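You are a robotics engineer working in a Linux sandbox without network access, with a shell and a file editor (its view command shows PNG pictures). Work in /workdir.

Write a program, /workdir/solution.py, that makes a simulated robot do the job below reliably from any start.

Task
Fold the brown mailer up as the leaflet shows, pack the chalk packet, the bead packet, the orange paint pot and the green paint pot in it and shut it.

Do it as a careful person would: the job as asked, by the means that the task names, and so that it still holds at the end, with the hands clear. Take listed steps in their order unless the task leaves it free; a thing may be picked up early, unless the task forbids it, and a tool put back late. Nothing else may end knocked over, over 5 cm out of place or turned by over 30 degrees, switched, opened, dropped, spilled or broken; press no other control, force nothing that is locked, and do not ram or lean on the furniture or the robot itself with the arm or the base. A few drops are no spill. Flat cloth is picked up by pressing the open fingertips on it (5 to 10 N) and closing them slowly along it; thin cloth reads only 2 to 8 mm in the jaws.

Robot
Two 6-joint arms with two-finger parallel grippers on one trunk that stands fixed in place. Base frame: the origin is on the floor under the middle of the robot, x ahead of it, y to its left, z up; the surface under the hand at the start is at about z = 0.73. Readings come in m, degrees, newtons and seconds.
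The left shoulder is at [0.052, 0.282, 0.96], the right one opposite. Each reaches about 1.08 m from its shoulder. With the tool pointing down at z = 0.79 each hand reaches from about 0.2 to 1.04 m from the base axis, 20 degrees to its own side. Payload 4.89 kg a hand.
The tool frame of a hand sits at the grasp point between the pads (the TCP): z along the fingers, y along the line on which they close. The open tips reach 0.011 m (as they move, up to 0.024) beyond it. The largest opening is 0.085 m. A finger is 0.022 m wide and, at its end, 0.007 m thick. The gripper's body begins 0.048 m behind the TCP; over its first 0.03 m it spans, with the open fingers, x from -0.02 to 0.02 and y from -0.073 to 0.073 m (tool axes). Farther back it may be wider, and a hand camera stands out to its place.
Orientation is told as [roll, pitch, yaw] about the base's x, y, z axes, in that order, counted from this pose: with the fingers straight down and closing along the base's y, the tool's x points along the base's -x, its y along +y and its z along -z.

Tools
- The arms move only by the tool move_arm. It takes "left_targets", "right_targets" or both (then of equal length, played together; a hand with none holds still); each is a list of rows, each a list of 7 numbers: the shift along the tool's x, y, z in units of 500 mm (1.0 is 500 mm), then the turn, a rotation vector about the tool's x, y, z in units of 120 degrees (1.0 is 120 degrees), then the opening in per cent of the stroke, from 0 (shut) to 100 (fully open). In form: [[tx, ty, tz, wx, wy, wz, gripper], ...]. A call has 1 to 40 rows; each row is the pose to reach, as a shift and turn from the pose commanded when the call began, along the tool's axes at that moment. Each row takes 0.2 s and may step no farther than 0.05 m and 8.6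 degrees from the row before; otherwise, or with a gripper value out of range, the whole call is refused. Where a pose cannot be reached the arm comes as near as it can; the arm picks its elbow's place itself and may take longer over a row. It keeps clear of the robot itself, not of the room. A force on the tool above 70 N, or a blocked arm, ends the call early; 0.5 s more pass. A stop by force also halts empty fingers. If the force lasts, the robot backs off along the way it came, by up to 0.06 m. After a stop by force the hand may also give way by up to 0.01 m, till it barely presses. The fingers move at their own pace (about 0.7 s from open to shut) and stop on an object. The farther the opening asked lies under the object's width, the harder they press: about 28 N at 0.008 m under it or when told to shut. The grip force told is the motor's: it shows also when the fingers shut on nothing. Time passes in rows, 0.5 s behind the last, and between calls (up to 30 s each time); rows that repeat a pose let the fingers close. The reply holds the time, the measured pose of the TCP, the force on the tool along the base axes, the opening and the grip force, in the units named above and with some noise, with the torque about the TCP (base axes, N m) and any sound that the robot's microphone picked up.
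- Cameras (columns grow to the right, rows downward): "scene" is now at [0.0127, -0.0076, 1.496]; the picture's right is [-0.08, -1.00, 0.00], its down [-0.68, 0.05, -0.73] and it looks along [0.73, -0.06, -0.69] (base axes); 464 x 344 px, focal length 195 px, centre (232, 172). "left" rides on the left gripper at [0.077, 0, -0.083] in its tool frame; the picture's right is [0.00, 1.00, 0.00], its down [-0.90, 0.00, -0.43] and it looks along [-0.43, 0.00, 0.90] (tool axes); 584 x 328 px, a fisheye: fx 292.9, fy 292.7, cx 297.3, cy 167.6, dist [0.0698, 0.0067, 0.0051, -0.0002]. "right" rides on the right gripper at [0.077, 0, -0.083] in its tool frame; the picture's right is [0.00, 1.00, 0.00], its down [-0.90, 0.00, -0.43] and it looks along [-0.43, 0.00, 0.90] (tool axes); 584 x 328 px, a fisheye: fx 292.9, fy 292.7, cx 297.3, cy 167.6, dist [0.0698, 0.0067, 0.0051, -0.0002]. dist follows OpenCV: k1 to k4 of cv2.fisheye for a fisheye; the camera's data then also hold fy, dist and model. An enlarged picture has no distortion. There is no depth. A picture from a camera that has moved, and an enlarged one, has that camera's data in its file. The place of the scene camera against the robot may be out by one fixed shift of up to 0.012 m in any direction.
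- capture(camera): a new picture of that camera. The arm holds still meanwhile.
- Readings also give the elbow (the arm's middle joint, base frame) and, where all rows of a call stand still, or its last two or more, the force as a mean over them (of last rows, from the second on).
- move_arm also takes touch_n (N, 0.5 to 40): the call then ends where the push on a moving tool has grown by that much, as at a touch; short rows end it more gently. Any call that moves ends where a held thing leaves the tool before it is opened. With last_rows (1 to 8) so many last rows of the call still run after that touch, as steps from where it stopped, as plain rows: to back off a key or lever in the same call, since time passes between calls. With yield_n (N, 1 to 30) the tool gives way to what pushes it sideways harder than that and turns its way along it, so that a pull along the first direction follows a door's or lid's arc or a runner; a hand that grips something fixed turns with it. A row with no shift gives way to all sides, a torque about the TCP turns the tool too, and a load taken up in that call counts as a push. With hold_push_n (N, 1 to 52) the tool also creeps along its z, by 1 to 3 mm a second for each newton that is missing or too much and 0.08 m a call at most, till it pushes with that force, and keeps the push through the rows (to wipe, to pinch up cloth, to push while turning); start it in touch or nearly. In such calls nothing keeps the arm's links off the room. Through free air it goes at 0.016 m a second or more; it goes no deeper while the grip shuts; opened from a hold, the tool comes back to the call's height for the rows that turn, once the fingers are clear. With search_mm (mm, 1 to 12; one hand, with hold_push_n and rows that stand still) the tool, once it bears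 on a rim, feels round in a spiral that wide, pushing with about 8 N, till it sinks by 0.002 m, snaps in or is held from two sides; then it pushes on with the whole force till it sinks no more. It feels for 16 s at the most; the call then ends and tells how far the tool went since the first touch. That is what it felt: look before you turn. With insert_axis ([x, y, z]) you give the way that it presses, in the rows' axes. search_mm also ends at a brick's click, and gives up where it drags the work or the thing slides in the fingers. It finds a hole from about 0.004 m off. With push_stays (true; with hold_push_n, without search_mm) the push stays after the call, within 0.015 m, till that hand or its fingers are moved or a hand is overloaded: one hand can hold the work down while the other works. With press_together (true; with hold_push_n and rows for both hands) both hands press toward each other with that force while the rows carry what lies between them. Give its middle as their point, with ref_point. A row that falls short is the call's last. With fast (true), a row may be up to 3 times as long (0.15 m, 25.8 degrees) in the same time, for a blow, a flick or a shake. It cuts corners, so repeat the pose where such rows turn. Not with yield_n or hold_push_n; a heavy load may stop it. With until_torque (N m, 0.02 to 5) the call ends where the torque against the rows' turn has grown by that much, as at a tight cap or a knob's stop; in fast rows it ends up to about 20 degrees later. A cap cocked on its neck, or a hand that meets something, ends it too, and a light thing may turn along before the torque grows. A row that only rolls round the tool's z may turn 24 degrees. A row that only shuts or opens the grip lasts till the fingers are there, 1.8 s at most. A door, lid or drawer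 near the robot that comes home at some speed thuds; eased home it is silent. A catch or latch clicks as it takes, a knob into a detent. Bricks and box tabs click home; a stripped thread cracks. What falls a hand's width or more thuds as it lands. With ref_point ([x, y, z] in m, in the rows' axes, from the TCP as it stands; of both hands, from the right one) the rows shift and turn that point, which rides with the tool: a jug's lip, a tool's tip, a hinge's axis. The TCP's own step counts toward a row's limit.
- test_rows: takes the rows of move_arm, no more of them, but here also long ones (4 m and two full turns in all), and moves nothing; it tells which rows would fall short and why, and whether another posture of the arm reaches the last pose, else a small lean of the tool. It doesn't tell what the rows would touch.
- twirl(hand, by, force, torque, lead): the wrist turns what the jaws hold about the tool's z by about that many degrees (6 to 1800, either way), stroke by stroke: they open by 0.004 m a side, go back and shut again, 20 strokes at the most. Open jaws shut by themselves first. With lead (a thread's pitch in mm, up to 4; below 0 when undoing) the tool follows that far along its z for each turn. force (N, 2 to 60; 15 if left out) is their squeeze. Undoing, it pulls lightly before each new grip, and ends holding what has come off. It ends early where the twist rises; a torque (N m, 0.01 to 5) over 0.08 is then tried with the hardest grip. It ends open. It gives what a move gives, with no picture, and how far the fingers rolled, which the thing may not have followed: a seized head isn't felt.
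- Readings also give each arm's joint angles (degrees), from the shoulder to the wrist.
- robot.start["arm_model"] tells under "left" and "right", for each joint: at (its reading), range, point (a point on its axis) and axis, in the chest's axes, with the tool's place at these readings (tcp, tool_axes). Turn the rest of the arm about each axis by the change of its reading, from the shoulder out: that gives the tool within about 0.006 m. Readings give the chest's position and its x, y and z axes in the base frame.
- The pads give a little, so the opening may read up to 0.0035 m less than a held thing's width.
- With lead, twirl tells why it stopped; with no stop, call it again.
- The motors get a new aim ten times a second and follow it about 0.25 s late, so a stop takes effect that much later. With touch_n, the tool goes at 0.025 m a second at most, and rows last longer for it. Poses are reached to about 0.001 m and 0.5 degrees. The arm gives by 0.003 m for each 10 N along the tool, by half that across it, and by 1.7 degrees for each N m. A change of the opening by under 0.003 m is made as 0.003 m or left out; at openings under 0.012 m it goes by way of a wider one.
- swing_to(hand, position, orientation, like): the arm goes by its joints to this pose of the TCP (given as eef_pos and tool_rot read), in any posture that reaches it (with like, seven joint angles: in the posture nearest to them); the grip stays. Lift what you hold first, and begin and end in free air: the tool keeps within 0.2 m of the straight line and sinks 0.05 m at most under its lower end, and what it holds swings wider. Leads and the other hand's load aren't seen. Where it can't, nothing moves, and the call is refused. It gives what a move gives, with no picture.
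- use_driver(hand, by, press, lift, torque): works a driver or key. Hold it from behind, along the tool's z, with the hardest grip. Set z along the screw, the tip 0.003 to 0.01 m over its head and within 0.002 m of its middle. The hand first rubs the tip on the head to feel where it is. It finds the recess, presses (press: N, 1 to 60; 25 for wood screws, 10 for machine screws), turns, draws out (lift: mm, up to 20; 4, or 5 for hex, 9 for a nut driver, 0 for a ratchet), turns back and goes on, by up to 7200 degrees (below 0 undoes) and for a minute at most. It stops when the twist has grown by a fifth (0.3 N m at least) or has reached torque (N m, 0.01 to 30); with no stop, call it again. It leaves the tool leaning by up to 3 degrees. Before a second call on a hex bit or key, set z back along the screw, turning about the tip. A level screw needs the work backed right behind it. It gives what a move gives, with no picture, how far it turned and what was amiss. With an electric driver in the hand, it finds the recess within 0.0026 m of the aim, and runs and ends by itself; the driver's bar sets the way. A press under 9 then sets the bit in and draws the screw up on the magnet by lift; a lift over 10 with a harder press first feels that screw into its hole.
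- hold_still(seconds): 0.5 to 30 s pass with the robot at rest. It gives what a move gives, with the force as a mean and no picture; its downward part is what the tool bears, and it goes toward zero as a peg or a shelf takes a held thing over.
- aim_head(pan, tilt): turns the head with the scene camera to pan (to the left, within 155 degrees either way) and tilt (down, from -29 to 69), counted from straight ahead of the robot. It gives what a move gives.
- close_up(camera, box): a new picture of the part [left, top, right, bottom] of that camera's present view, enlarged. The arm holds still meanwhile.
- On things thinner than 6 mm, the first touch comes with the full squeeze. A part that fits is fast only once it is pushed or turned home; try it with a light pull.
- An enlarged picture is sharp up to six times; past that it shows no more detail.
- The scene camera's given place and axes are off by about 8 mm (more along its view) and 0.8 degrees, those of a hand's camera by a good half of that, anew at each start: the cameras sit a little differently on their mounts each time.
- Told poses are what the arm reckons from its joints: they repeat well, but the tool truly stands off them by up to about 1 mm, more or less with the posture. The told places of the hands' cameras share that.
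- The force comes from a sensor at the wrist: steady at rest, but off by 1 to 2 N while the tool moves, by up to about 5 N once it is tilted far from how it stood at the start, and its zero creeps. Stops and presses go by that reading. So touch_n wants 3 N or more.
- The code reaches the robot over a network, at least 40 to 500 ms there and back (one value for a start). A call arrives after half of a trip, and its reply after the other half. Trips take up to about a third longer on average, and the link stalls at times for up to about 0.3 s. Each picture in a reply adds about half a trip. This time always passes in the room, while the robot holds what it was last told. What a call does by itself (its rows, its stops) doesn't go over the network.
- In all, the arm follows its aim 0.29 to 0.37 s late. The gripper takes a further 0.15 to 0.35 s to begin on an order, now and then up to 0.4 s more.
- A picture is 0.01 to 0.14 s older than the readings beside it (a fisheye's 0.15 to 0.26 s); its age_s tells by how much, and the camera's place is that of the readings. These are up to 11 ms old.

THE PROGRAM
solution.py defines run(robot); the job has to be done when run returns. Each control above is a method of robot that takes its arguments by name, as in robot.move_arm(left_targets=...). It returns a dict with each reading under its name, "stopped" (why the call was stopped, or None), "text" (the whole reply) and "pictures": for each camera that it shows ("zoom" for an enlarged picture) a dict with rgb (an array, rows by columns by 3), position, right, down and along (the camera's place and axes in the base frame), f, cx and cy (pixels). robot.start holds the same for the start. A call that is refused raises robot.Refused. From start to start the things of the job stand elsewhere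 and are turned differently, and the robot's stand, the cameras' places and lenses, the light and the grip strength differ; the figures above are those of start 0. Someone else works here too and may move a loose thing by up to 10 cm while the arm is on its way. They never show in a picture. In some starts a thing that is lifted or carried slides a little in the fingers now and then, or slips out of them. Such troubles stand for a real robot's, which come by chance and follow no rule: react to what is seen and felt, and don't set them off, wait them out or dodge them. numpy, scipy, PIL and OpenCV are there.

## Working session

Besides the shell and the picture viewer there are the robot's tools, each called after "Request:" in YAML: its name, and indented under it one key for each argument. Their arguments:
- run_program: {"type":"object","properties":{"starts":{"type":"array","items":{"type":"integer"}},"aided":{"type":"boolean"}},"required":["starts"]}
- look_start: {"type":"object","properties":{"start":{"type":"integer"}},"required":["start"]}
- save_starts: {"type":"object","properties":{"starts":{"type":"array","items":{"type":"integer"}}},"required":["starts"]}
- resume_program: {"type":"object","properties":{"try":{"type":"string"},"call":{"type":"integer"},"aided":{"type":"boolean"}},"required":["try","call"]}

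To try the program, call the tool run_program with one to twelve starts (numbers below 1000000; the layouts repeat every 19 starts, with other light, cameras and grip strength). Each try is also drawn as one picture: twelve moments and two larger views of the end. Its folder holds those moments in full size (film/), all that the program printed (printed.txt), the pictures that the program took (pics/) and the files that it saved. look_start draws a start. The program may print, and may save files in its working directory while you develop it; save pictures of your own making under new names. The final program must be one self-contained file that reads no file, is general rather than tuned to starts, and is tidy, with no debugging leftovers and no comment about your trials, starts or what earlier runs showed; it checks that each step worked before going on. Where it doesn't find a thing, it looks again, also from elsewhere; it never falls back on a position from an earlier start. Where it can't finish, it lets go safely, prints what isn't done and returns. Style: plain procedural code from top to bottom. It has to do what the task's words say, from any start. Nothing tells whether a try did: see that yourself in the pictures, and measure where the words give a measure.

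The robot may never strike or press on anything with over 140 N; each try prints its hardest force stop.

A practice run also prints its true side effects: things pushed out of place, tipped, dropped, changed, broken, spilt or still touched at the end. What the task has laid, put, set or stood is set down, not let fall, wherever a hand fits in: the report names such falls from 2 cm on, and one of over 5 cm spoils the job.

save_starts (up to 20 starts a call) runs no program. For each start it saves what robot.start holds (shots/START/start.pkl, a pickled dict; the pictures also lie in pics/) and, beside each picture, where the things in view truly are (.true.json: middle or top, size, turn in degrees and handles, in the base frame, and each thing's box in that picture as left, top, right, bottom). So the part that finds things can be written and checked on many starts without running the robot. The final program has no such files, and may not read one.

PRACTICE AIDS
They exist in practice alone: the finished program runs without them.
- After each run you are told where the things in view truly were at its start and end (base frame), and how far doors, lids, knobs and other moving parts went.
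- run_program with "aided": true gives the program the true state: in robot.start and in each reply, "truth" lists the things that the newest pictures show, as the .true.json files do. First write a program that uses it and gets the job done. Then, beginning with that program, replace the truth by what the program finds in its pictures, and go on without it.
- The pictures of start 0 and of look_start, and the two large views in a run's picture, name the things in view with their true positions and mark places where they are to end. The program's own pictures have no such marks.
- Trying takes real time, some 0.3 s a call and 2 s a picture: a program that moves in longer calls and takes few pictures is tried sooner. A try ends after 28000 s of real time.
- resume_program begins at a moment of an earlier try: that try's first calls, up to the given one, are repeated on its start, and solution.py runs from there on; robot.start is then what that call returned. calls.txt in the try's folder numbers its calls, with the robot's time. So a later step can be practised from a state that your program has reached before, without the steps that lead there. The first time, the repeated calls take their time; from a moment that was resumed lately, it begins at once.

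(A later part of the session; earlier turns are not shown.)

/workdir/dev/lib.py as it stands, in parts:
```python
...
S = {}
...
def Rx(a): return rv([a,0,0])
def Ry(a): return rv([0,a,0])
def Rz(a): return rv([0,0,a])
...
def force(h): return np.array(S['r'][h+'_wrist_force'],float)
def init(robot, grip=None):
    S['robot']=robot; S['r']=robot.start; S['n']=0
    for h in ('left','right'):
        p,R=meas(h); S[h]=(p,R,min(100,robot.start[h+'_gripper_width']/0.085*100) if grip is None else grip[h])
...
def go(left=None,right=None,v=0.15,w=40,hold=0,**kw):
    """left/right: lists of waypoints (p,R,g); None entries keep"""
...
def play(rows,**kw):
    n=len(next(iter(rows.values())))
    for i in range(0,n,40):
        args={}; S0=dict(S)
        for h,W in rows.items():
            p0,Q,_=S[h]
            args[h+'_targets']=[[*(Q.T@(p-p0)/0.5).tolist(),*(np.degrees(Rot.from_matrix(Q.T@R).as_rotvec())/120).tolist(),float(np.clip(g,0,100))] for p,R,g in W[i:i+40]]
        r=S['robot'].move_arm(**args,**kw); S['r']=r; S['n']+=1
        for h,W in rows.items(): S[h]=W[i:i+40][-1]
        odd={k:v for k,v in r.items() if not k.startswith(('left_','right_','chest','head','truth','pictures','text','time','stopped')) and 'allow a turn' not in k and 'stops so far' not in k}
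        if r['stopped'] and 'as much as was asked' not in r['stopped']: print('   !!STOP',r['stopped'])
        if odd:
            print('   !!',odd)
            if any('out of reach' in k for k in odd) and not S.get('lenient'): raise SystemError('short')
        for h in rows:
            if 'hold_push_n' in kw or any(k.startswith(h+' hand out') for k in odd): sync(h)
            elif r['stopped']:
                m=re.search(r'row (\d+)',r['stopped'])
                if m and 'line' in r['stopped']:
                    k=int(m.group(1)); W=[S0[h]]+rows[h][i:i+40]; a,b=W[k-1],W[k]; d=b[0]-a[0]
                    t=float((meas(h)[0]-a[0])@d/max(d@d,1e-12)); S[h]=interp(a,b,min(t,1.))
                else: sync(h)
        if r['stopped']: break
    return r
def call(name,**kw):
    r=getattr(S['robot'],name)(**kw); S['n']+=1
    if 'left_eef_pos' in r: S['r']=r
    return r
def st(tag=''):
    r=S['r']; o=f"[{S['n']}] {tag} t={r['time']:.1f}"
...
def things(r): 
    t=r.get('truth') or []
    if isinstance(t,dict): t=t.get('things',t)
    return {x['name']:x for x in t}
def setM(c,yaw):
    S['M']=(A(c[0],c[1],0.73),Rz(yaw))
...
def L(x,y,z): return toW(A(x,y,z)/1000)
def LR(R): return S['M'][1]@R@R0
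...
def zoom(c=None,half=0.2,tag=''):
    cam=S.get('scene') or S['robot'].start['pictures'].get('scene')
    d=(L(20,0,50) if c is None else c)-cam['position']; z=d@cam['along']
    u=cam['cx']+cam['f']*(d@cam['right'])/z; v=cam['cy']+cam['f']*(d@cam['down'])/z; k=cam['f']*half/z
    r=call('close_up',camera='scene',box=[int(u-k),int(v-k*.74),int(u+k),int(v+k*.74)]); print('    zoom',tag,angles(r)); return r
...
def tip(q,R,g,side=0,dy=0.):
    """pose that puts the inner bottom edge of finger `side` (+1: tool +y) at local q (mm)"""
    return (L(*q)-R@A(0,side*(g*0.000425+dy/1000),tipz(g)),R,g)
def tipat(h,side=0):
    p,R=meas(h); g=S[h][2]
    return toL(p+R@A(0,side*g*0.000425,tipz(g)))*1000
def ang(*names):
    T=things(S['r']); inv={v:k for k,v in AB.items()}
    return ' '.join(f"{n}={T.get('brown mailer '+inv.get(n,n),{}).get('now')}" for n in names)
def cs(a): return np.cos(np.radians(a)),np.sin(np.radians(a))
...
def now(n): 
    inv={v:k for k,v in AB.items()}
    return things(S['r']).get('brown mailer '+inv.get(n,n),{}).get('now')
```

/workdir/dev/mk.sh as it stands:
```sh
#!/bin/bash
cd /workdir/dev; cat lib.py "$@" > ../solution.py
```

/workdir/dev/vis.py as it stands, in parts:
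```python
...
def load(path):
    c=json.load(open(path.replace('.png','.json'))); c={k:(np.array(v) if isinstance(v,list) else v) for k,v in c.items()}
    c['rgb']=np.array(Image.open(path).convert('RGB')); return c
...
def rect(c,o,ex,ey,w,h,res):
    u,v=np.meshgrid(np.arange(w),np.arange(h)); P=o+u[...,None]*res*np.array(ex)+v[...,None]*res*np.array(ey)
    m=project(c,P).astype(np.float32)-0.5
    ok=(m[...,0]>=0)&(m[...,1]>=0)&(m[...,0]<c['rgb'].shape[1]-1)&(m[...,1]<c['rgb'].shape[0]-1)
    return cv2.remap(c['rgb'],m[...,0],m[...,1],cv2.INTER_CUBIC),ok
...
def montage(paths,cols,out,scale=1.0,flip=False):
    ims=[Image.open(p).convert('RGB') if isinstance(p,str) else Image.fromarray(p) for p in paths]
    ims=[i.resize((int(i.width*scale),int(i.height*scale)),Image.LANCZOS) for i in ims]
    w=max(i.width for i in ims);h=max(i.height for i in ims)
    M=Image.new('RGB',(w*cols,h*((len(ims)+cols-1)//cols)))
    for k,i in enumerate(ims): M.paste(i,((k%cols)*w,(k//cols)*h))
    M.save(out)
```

```bash
cd /workdir/dev; python3 - <<'E'
s=open('lib.py').read()
s=s.replace("        if r['stopped']: break","        keep()\n        if r['stopped']: break")
s=s.replace("    if 'left_eef_pos' in r: S['r']=r\n","    if 'left_eef_pos' in r: S['r']=r\n    keep()\n")
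s+='''
def keep():
    with open('state.pkl','ab') as f: pickle.dump({k:v for k,v in S.items() if k not in('robot','r')},f)
def resume(robot,run,n):
    import glob
    S['robot']=robot; S['r']=robot.start
    with open(glob.glob(f'/workdir/runs/{run}*/state.pkl')[0],'rb') as f:
        while True:
            d=pickle.load(f)
            if d['n']==n: S.update(d); break
    keep()
def begin(robot):
    init(robot); S['scene']={k:v for k,v in robot.start['pictures']['scene'].items() if k!='rgb'}
    m=things(robot.start)['brown mailer']; setM(m['centre'],m['yaw']+90)
def reM():
    T=things(S['r']); m=T['brown mailer']; setM(m['centre'],m['yaw']+90)
'''
open('lib.py','w').write(s)
E
cat > e2.py <<'E'
def run(robot):
    begin(robot)
    RL=LR(Rx(-30)@Rz(-90)); RR=LR(Ry(-3)@Rz(90)); Y=-35
    go(left=tip((10,-5,12),RL,0),right=tip((-133,Y,10),RR,100,1))
    go(right=tip((-133,Y,-5),RR,100,1),touch_n=4)
    zr=tipat('right',1)[2]
    go(left=tip((10,-5,-5),RL,0),touch_n=5); zl=tipat('left')[2]
    go(left=tip((6,-5,zl-12),RL,0),v=0.03,hold=2)
    x=-119.5
    go(right=[tip((x,Y,zr-.3),RR,100,1),tip((x,Y,zr+4),RR,100,1),tip((x-5,Y,zr+3),RR,100,1),tip((x-5,Y,zr-.5),RR,100,1),tip((x+.5,Y,zr-.5),RR,100,1)],v=0.015,hold=1)
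    go(right=[tip((x+.5+65*(1-cs(b)[0]),Y,zr-.3+63*cs(b)[1]),RR,100,1) for b in np.linspace(0,50,11)],v=0.05); print(now('F'))
    if now('F')<10: return
    RR=LR(np.eye(3)); Y=-30
    go(right=[tip((-150,Y,60),RR,0),tip((-150,Y,5),RR,0)],v=0.08,hold=2); print('free',ang('F','rfe'))
    RL=LR(Rx(-35))
    go(left=[tip((10,-5,20),LR(Rx(-30)@Rz(-90)),0),tip((45,30,10),RL,0)]); go(left=tip((45,30,-5),RL,0),touch_n=5); zl=tipat('left')[2]
    go(left=tip((42,30,zl-10),RL,0),v=0.03,hold=2); st()
    def on(b,r=45): c,s=cs(b); return tip((-59-r*c-1.4*s-(11 if b<150 else 11-(b-150)*.2),Y,1.4+r*s-1.4*c),RR,0)
    for a in (100,115,130,145,160,172):
        go(right=[tip((-130,Y,8),RR,0),tip((-105,Y,45),RR,0)]+[on(b) for b in np.arange(90,a+.1,(a-90)/6)],v=0.08,hold=3); print(a,ang('F'),force('right'),tipat('right'))
        f=force('right')
        go(right=[on(b) for b in np.arange(a,90,-15)]+[tip((-135,Y,45),RR,0)],v=0.08,hold=3); print('   free',ang('F'),S['n'])
        if np.linalg.norm(f)>15: break
    zoom(L(0,-0,30),0.2)
E
./mk.sh e2.py
```

```text
(no output)
```

Request:
run_program:
  starts: [17]
  aided: true

```text
start 17: the program ran to its end; ended at 71 s after 23 calls; force stops 1, the hardest at 70 N; side effects: kit is still touched; picture: runs/015_start17/film.png
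truly, at the start (base frame, m): brown mailer middle [0.696, 0.162, 0.731], turned -93.0 degrees; chalk packet middle [0.723, -0.224, 0.744], turned 45.0 degrees; brown mailer inside top [0.7, 0.162, 0.733], turned -93.0 degrees; bead packet middle [0.774, -0.173, 0.745], turned 45.0 degrees; orange paint pot middle [0.799, -0.299, 0.746], turned 45.0 degrees; green paint pot middle [0.85, -0.249, 0.746], turned 45.0 degrees; brown mailer front wall middle [0.605, 0.167, 0.731], turned to 0.0 degrees (shut 90.0, open 0.0); brown mailer left front ear middle [0.613, 0.281, 0.731], turned to -0.0 degrees (shut 90.0, open 0.0); brown mailer right front ear middle [0.599, 0.054, 0.731], turned to -0.0 degrees (shut 90.0, open 0.0); brown mailer left outer wall middle [0.704, 0.285, 0.731], turned to -0.0 degrees (shut 90.0, open 0.0); brown mailer left wall top middle [0.706, 0.321, 0.731], turned to 0.0 degrees (shut 90.0, open 0.0); brown mailer right outer wall middle [0.689, 0.039, 0.731], turned to -0.0 degrees (shut 90.0, open 0.0); brown mailer left inner wall middle [0.708, 0.356, 0.731], turned to 0.0 degrees (shut 90.0, open 0.0); brown mailer back wall middle [0.788, 0.156, 0.731], turned to -0.0 degrees (shut 90.0, open 0.0); brown mailer right wall top middle [0.687, 0.003, 0.731], turned to 0.0 degrees (shut 90.0, open 0.0); brown mailer left back ear middle [0.793, 0.27, 0.731], turned to 0.0 degrees (shut 90.0, open 0.0)
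truly, at the end (base frame, m): brown mailer middle [0.72, 0.16, 0.731], turned -89.0 degrees; chalk packet middle [0.723, -0.224, 0.744], turned 45.0 degrees; brown mailer inside top [0.724, 0.16, 0.733], turned -89.0 degrees; bead packet middle [0.774, -0.173, 0.745], turned 45.0 degrees; orange paint pot middle [0.799, -0.299, 0.746], turned 45.0 degrees; green paint pot middle [0.85, -0.249, 0.746], turned 45.0 degrees; brown mailer back wall middle [0.812, 0.162, 0.732], turned to 0.0 degrees (shut 90.0, open 0.0); brown mailer left outer wall middle [0.718, 0.284, 0.732], turned to 0.4 degrees (shut 90.0, open 0.0); brown mailer front wall middle [0.657, 0.159, 0.763], turned to 82.2 degrees (shut 90.0, open 0.0); brown mailer left back ear middle [0.808, 0.275, 0.732], turned to 0.9 degrees (shut 90.0, open 0.0); brown mailer left front ear middle [0.651, 0.272, 0.762], turned to -9.6 degrees (shut 90.0, open 0.0); brown mailer left wall top middle [0.717, 0.32, 0.732], turned to 0.0 degrees (shut 90.0, open 0.0); brown mailer right front ear middle [0.654, 0.046, 0.762], turned to -9.6 degrees (shut 90.0, open 0.0); brown mailer left inner wall middle [0.717, 0.355, 0.732], turned to -0.0 degrees (shut 90.0, open 0.0); brown mailer lid middle [0.901, 0.163, 0.732], turned to -0.0 degrees (shut 90.0, open 0.0); brown mailer right outer wall middle [0.722, 0.037, 0.732], turned to 0.1 degrees (shut 90.0, open 0.0)
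truly, parts that move: brown mailer front wall turns from 90 (shut) to 0 (open) degrees: 0 at the start, 0 to 146.5 on the way, 82.2 at the end; brown mailer left front ear turns from 90 (shut) to 0 (open) degrees: -0 at the start, -26 to -0 on the way, -9.6 at the end; brown mailer right front ear turns from 90 (shut) to 0 (open) degrees: -0 at the start, -26 to -0 on the way, -9.6 at the end; brown mailer left outer wall turns from 90 (shut) to 0 (open) degrees: -0 at the start, -0 to 0.7 on the way, 0.4 at the end; brown mailer left wall top turns from 90 (shut) to 0 (open) degrees: 0 at the start, 0 to 0 on the way, 0 at the end; brown mailer right outer wall turns from 90 (shut) to 0 (open) degrees: -0 at the start, -0 to 0.4 on the way, 0.1 at the end; brown mailer left inner wall turns from 90 (shut) to 0 (open) degrees: 0 at the start, 0 to 0 on the way, -0 at the end; brown mailer back wall turns from 90 (shut) to 0 (open) degrees: -0 at the start, -0 to 0.4 on the way, 0 at the end
50.7
free F=22.6 rfe=0.0
[10]  t=26.3 | L [44.4 43.9 23.4] e=[ 2.4 -0.   8.9] F=[ 4.3 -0.5 18.7] w=0.0 | R [-150.2  -30.4   29.3] e=[-0.2 -0.4  0.3] F=[-0.2  0.   0.5] w=0.0
100 F=98.0 [-3.8  0.5  0.5] [-65.3257 -29.6811  46.5005]
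   free F=50.2 12
115 F=113.3 [-3.3  0.2  1.6] [-53.4529 -29.9621  43.6004]
   free F=59.1 14
130 F=128.1 [-3.6  0.4  1. ] [-43.5355 -30.0012  37.7002]
   free F=67.7 16
145 F=140.6 [-7.5  0.4  6. ] [-35.8614 -30.1397  31.2005]
   free F=75.8 18
   !!STOP stopped in row 16 (left hand): the force on the tool passed its limit at 70 N (the readings are from after the stop); the commanded pose is now the measured one
160 F=136.5 [-1.5  0.   4.6] [-32.6141 -29.6353  31.5003]
   free F=77.9 20
172 F=146.5 [-7.5 -0.4 21.9] [-21.6029 -28.3715  19.3   ]
   free F=82.2 22
    zoom  B=0 F=82 lbe=1 lfe=-10 LI=-0 LO=0 LT=0 Lid=-0 rfe=-10 RO=0 @[24. -1.  1.] y-89.0 t0
```

```bash
cd /workdir/dev
python3 - <<'E'
from vis import *
ims=[]
for i in range(19):
    c=load(f'../shots/{i}/pics/000_scene.png'); res=0.003
    im,ok=rect(c,np.array([1.35,0.75,0.73]),[0,-1,0],[-1,0,0],int(1.4/res),int(0.95/res),res)
    for x in (0.5,0.6,0.7,0.8,0.9,1.0,1.1): v=int((1.35-x)/res); cv2.line(im,(0,v),(30,v),(255,0,0)); cv2.line(im,(245,v),(255,v),(255,0,0));cv2.line(im,(440,v),(466,v),(255,0,0)); cv2.putText(im,str(x),(0,v),0,0.35,(255,255,0))
    cv2.line(im,(250,0),(250,400),(255,0,0)); cv2.putText(im,str(i),(40,20),0,0.7,(255,0,0),2)
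    ims.append(im)
montage(ims,4,'/tmp/a.png')
E
```

```text
(no output)
```

View /tmp/a.png

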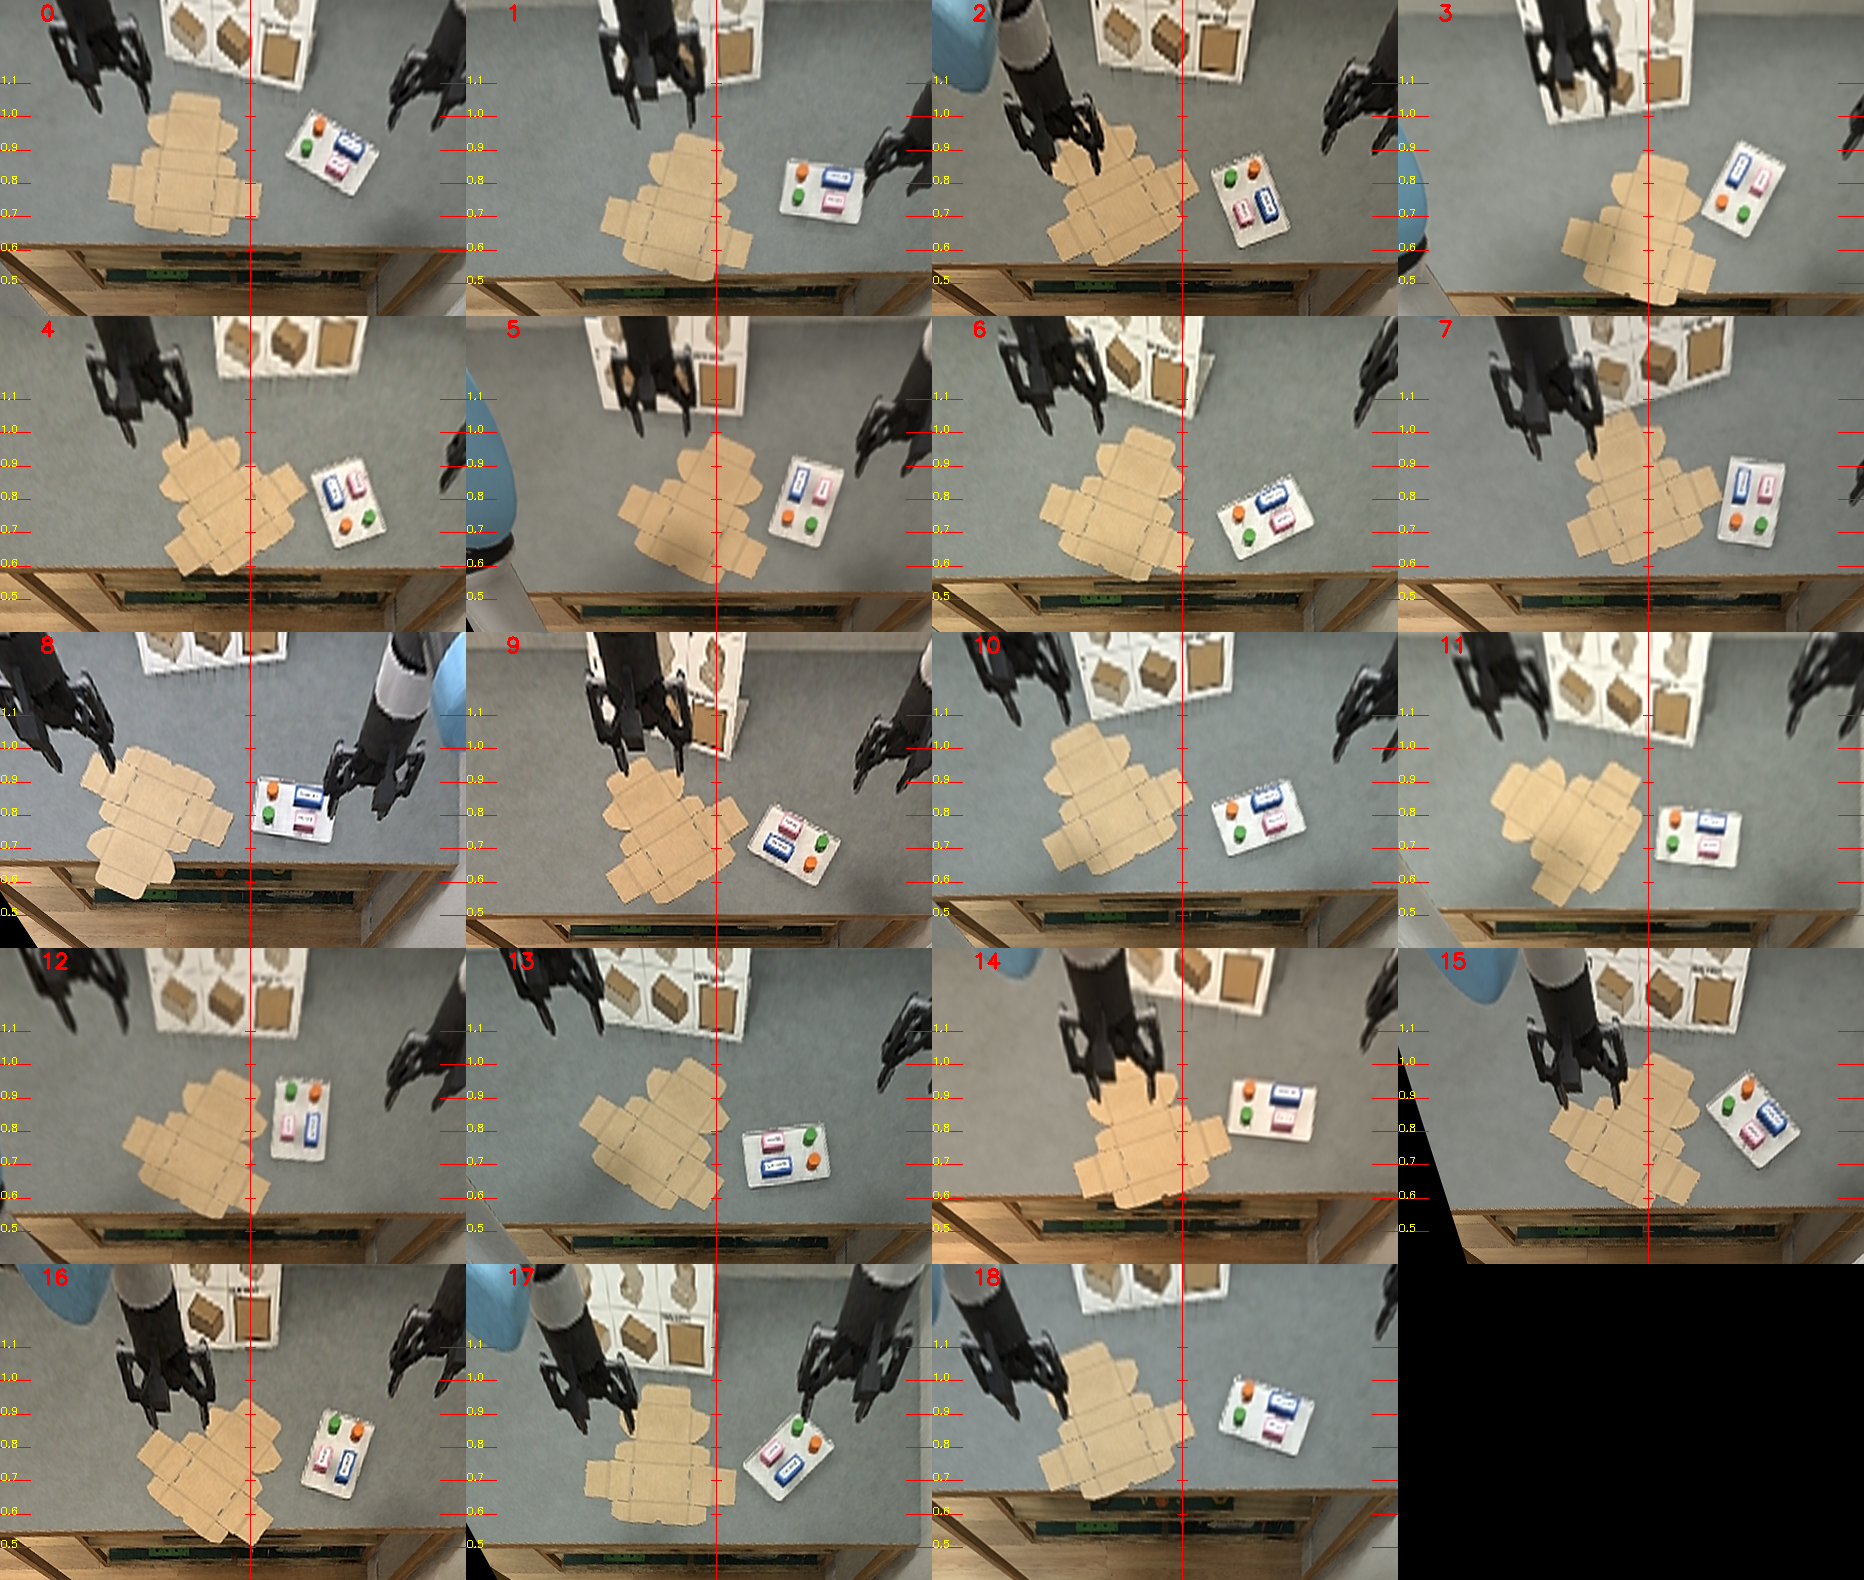

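```bash
cd /workdir; ls; ls dev runs
```

```text
dev
pics
runs
shots
solution.py
start0
dev:
e1.py
e2.py
e3.py
lib.py
mk.sh
vis.py

runs:
002_start0
003_start0
004_start17
005_start0
006_start17
007_start17
008_start17
009_start17
010_start17
011_start17
012_start17
013_start17
014_start17
015_start17
```

```bash
cd /workdir/dev; cat lib.py; cat mk.sh; cat e2.py; cat vis.py
```

```text
import re, numpy as np, cv2, json, pickle, time
from scipy.spatial.transform import Rotation as Rot
np.set_printoptions(precision=4, suppress=True, linewidth=200)
R0 = np.diag([-1., 1., -1.])
S = {}
def A(*a): return np.array(a, float)
def unit(v): v=np.asarray(v,float); return v/np.linalg.norm(v)
def rv(v): return Rot.from_rotvec(np.radians(np.asarray(v,float))).as_matrix()
def Rx(a): return rv([a,0,0])
def Ry(a): return rv([0,a,0])
def Rz(a): return rv([0,0,a])
def rpy(r): return Rot.from_euler('xyz', r, degrees=True).as_matrix() @ R0
def to_rpy(R): return Rot.from_matrix(R @ R0).as_euler('xyz', degrees=True)
def meas(h, r=None):
    r = r or S['r']
    return np.array(r[h+'_eef_pos'],float), rpy(r[h+'_tool_rot'])
def force(h): return np.array(S['r'][h+'_wrist_force'],float)
def init(robot, grip=None):
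    S['robot']=robot; S['r']=robot.start; S['n']=0
    for h in ('left','right'):
        p,R=meas(h); S[h]=(p,R,min(100,robot.start[h+'_gripper_width']/0.085*100) if grip is None else grip[h])
def sync(h):
    p,R=meas(h); S[h]=(p,R,S[h][2])
def interp(a,b,t):
    w=Rot.from_matrix(a[1].T@b[1]).as_rotvec()
    return (a[0]+(b[0]-a[0])*t, a[1]@Rot.from_rotvec(w*t).as_matrix(), a[2]+(b[2]-a[2])*t)
def nsteps(a,b,v,w):
    return int(max(1,np.ceil(np.linalg.norm(b[0]-a[0])/(v*0.2)-1e-6),np.ceil(np.degrees(Rot.from_matrix(a[1].T@b[1]).magnitude())/(w*0.2)-1e-6)))
def go(left=None,right=None,v=0.15,w=40,hold=0,**kw):
    """left/right: lists of waypoints (p,R,g); None entries keep"""
    ways={h:(W if isinstance(W,list) else [W]) for h,W in (('left',left),('right',right)) if W is not None}
    n=max(len(W) for W in ways.values())
    cur={h:S[h] for h in ways}; rows={h:[] for h in ways}
    for i in range(n):
        nxt={}
        for h,W in ways.items():
            t=W[i] if i<len(W) else cur[h]
            nxt[h]=tuple(cur[h][k] if t[k] is None else t[k] for k in range(3))
        m=max(nsteps(cur[h],nxt[h],v,w) for h in ways)
        for h in ways: rows[h]+=[interp(cur[h],nxt[h],(k+1)/m) for k in range(m)]
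        cur=nxt
    for h in ways: rows[h]+=[rows[h][-1]]*hold
    return play(rows,**kw)
def play(rows,**kw):
    n=len(next(iter(rows.values())))
    for i in range(0,n,40):
        args={}; S0=dict(S)
        for h,W in rows.items():
            p0,Q,_=S[h]
            args[h+'_targets']=[[*(Q.T@(p-p0)/0.5).tolist(),*(np.degrees(Rot.from_matrix(Q.T@R).as_rotvec())/120).tolist(),float(np.clip(g,0,100))] for p,R,g in W[i:i+40]]
        r=S['robot'].move_arm(**args,**kw); S['r']=r; S['n']+=1
        for h,W in rows.items(): S[h]=W[i:i+40][-1]
        odd={k:v for k,v in r.items() if not k.startswith(('left_','right_','chest','head','truth','pictures','text','time','stopped')) and 'allow a turn' not in k and 'stops so far' not in k}
        if r['stopped'] and 'as much as was asked' not in r['stopped']: print('   !!STOP',r['stopped'])
        if odd:
            print('   !!',odd)
            if any('out of reach' in k for k in odd) and not S.get('lenient'): raise SystemError('short')
        for h in rows:
            if 'hold_push_n' in kw or any(k.startswith(h+' hand out') for k in odd): sync(h)
            elif r['stopped']:
                m=re.search(r'row (\d+)',r['stopped'])
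                if m and 'line' in r['stopped']:
                    k=int(m.group(1)); W=[S0[h]]+rows[h][i:i+40]; a,b=W[k-1],W[k]; d=b[0]-a[0]
                    t=float((meas(h)[0]-a[0])@d/max(d@d,1e-12)); S[h]=interp(a,b,min(t,1.))
                else: sync(h)
        keep()
        if r['stopped']: break
    return r
def call(name,**kw):
    r=getattr(S['robot'],name)(**kw); S['n']+=1
    if 'left_eef_pos' in r: S['r']=r
    keep()
    return r
def st(tag=''):
    r=S['r']; o=f"[{S['n']}] {tag} t={r['time']:.1f}"
    for h in ('left','right'):
        p,R=meas(h); q=toL(p) if 'M' in S else p
        o+=f" | {h[0].upper()} {np.round(q*1000,1)} e={np.round((p-S[h][0])*1000,1)} F={force(h)} w={r[h+'_gripper_width']*1000:.1f}"
    if r['stopped']: o+=' STOP '+str(r['stopped'])[:70]
    for k in r:
        if 'sound' in k and r[k]: o+=f' {k}={r[k]}'
    print(o)
def things(r): 
    t=r.get('truth') or []
    if isinstance(t,dict): t=t.get('things',t)
    return {x['name']:x for x in t}
def setM(c,yaw):
    S['M']=(A(c[0],c[1],0.73),Rz(yaw))
def toW(q): return S['M'][0]+S['M'][1]@np.asarray(q,float)
def toL(p): return S['M'][1].T@(np.asarray(p,float)-S['M'][0])

AB={'front wall':'F','back wall':'B','lid':'Lid','left front ear':'lfe','right front ear':'rfe','left back ear':'lbe','right back ear':'rbe','left outer wall':'LO','left wall top':'LT','left inner wall':'LI','right outer wall':'RO','right wall top':'RT','right inner wall':'RI','left lid wing':'lw','right lid wing':'rw'}
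def angles(r=None):
    T=things(r or S['r']); o=' '.join(f"{AB.get(n[13:],n[13:])}={t['now']:.0f}" for n,t in sorted(T.items()) if 'now' in t)
    if 'brown mailer' in T:
        m=T['brown mailer']; o+=f" @{np.round(toL(m['centre'])*1000)} y{m['yaw']} t{m['tilt']}"
    return o
def L(x,y,z): return toW(A(x,y,z)/1000)
def LR(R): return S['M'][1]@R@R0
def snap(cam='scene',tag=''):
    r=call('capture',camera=cam); print('    pic',cam,tag,angles(r)); return r
def zoom(c=None,half=0.2,tag=''):
    cam=S.get('scene') or S['robot'].start['pictures'].get('scene')
    d=(L(20,0,50) if c is None else c)-cam['position']; z=d@cam['along']
    u=cam['cx']+cam['f']*(d@cam['right'])/z; v=cam['cy']+cam['f']*(d@cam['down'])/z; k=cam['f']*half/z
    r=call('close_up',camera='scene',box=[int(u-k),int(v-k*.74),int(u+k),int(v+k*.74)]); print('    zoom',tag,angles(r)); return r
def tipz(g):
    return np.interp(g,[0,25,50,75,100],[24,23.8,21.8,17.6,11])/1000
def tip(q,R,g,side=0,dy=0.):
    """pose that puts the inner bottom edge of finger `side` (+1: tool +y) at local q (mm)"""
    return (L(*q)-R@A(0,side*(g*0.000425+dy/1000),tipz(g)),R,g)
def tipat(h,side=0):
    p,R=meas(h); g=S[h][2]
    return toL(p+R@A(0,side*g*0.000425,tipz(g)))*1000
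def ang(*names):
    T=things(S['r']); inv={v:k for k,v in AB.items()}
    return ' '.join(f"{n}={T.get('brown mailer '+inv.get(n,n),{}).get('now')}" for n in names)
def cs(a): return np.cos(np.radians(a)),np.sin(np.radians(a))
def tq(h): return np.array(S['r'][h+'_wrist_torque'],float)
def now(n): 
    inv={v:k for k,v in AB.items()}
    return things(S['r']).get('brown mailer '+inv.get(n,n),{}).get('now')

def keep():
    with open('state.pkl','ab') as f: pickle.dump({k:v for k,v in S.items() if k not in('robot','r')},f)
def resume(robot,run,n):
    import glob
    S['robot']=robot; S['r']=robot.start
    with open(glob.glob(f'/workdir/runs/{run}*/state.pkl')[0],'rb') as f:
        while True:
            d=pickle.load(f)
            if d['n']==n: S.update(d); break
    keep()
def begin(robot):
    init(robot); S['scene']={k:v for k,v in robot.start['pictures']['scene'].items() if k!='rgb'}
    m=things(robot.start)['brown mailer']; setM(m['centre'],m['yaw']+90)
def reM():
    T=things(S['r']); m=T['brown mailer']; setM(m['centre'],m['yaw']+90)
#!/bin/bash
cd /workdir/dev; cat lib.py "$@" > ../solution.py
def run(robot):
    begin(robot)
    RL=LR(Rx(-30)@Rz(-90)); RR=LR(Ry(-3)@Rz(90)); Y=-35
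    go(left=tip((10,-5,12),RL,0),right=tip((-133,Y,10),RR,100,1))
    go(right=tip((-133,Y,-5),RR,100,1),touch_n=4)
    zr=tipat('right',1)[2]
    go(left=tip((10,-5,-5),RL,0),touch_n=5); zl=tipat('left')[2]
    go(left=tip((6,-5,zl-12),RL,0),v=0.03,hold=2)
    x=-119.5
    go(right=[tip((x,Y,zr-.3),RR,100,1),tip((x,Y,zr+4),RR,100,1),tip((x-5,Y,zr+3),RR,100,1),tip((x-5,Y,zr-.5),RR,100,1),tip((x+.5,Y,zr-.5),RR,100,1)],v=0.015,hold=1)
    go(right=[tip((x+.5+65*(1-cs(b)[0]),Y,zr-.3+63*cs(b)[1]),RR,100,1) for b in np.linspace(0,50,11)],v=0.05); print(now('F'))
    if now('F')<10: return
    RR=LR(np.eye(3)); Y=-30
    go(right=[tip((-150,Y,60),RR,0),tip((-150,Y,5),RR,0)],v=0.08,hold=2); print('free',ang('F','rfe'))
    RL=LR(Rx(-35))
    go(left=[tip((10,-5,20),LR(Rx(-30)@Rz(-90)),0),tip((45,30,10),RL,0)]); go(left=tip((45,30,-5),RL,0),touch_n=5); zl=tipat('left')[2]
    go(left=tip((42,30,zl-10),RL,0),v=0.03,hold=2); st()
    def on(b,r=45): c,s=cs(b); return tip((-59-r*c-1.4*s-(11 if b<150 else 11-(b-150)*.2),Y,1.4+r*s-1.4*c),RR,0)
    for a in (100,115,130,145,160,172):
        go(right=[tip((-130,Y,8),RR,0),tip((-105,Y,45),RR,0)]+[on(b) for b in np.arange(90,a+.1,(a-90)/6)],v=0.08,hold=3); print(a,ang('F'),force('right'),tipat('right'))
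        f=force('right')
        go(right=[on(b) for b in np.arange(a,90,-15)]+[tip((-135,Y,45),RR,0)],v=0.08,hold=3); print('   free',ang('F'),S['n'])
        if np.linalg.norm(f)>15: break
    zoom(L(0,-0,30),0.2)
import numpy as np, cv2, json, glob, sys
from PIL import Image
def load(path):
    c=json.load(open(path.replace('.png','.json'))); c={k:(np.array(v) if isinstance(v,list) else v) for k,v in c.items()}
    c['rgb']=np.array(Image.open(path).convert('RGB')); return c
def project(c,P):
    d=np.asarray(P,float)-c['position']; x,y,z=d@c['right'],d@c['down'],d@c['along']
    if c.get('model')=='fisheye':
        r=np.hypot(x,y)+1e-12; th=np.arctan2(r,z); k=c['dist']; t2=th*th
        s=th*(1+t2*(k[0]+t2*(k[1]+t2*(k[2]+t2*k[3]))))/r
        return np.stack([c['cx']+c['f']*x*s,c['cy']+c['fy']*y*s],-1)
    z=np.maximum(z,1e-6)
    return np.stack([c['cx']+c['f']*x/z,c['cy']+c['f']*y/z],-1)
def rect(c,o,ex,ey,w,h,res):
    u,v=np.meshgrid(np.arange(w),np.arange(h)); P=o+u[...,None]*res*np.array(ex)+v[...,None]*res*np.array(ey)
    m=project(c,P).astype(np.float32)-0.5
    ok=(m[...,0]>=0)&(m[...,1]>=0)&(m[...,0]<c['rgb'].shape[1]-1)&(m[...,1]<c['rgb'].shape[0]-1)
    return cv2.remap(c['rgb'],m[...,0],m[...,1],cv2.INTER_CUBIC),ok
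def grid(im,x0,y0,sx,sy,step=10):
    # x0,y0 mm at pixel 0; sx, sy mm per px
    im=im.copy(); H,W=im.shape[:2]; ov=im.copy()
    for x in range(-500,501,step):
        u=int(round((x-x0)/sx))
        if 0<=u<W:
            cv2.line(ov,(u,0),(u,H),(255,0,0) if x%50==0 else (0,0,255),1)
            if x%(2*step)==0: cv2.putText(im,str(x),(u-10,12),0,0.4,(255,255,0)); cv2.putText(ov,str(x),(u-10,12),0,0.4,(255,255,0))
        v=int(round((x-y0)/sy))
        if 0<=v<H:
            cv2.line(ov,(0,v),(W,v),(255,0,0) if x%50==0 else (0,0,255),1)
            if x%(2*step)==0: cv2.putText(im,str(x),(0,v+4),0,0.4,(255,255,0)); cv2.putText(ov,str(x),(0,v+4),0,0.4,(255,255,0))
    return cv2.addWeighted(im,0.8,ov,0.2,0)
def montage(paths,cols,out,scale=1.0,flip=False):
    ims=[Image.open(p).convert('RGB') if isinstance(p,str) else Image.fromarray(p) for p in paths]
    ims=[i.resize((int(i.width*scale),int(i.height*scale)),Image.LANCZOS) for i in ims]
    w=max(i.width for i in ims);h=max(i.height for i in ims)
    M=Image.new('RGB',(w*cols,h*((len(ims)+cols-1)//cols)))
    for k,i in enumerate(ims): M.paste(i,((k%cols)*w,(k//cols)*h))
    M.save(out)
```

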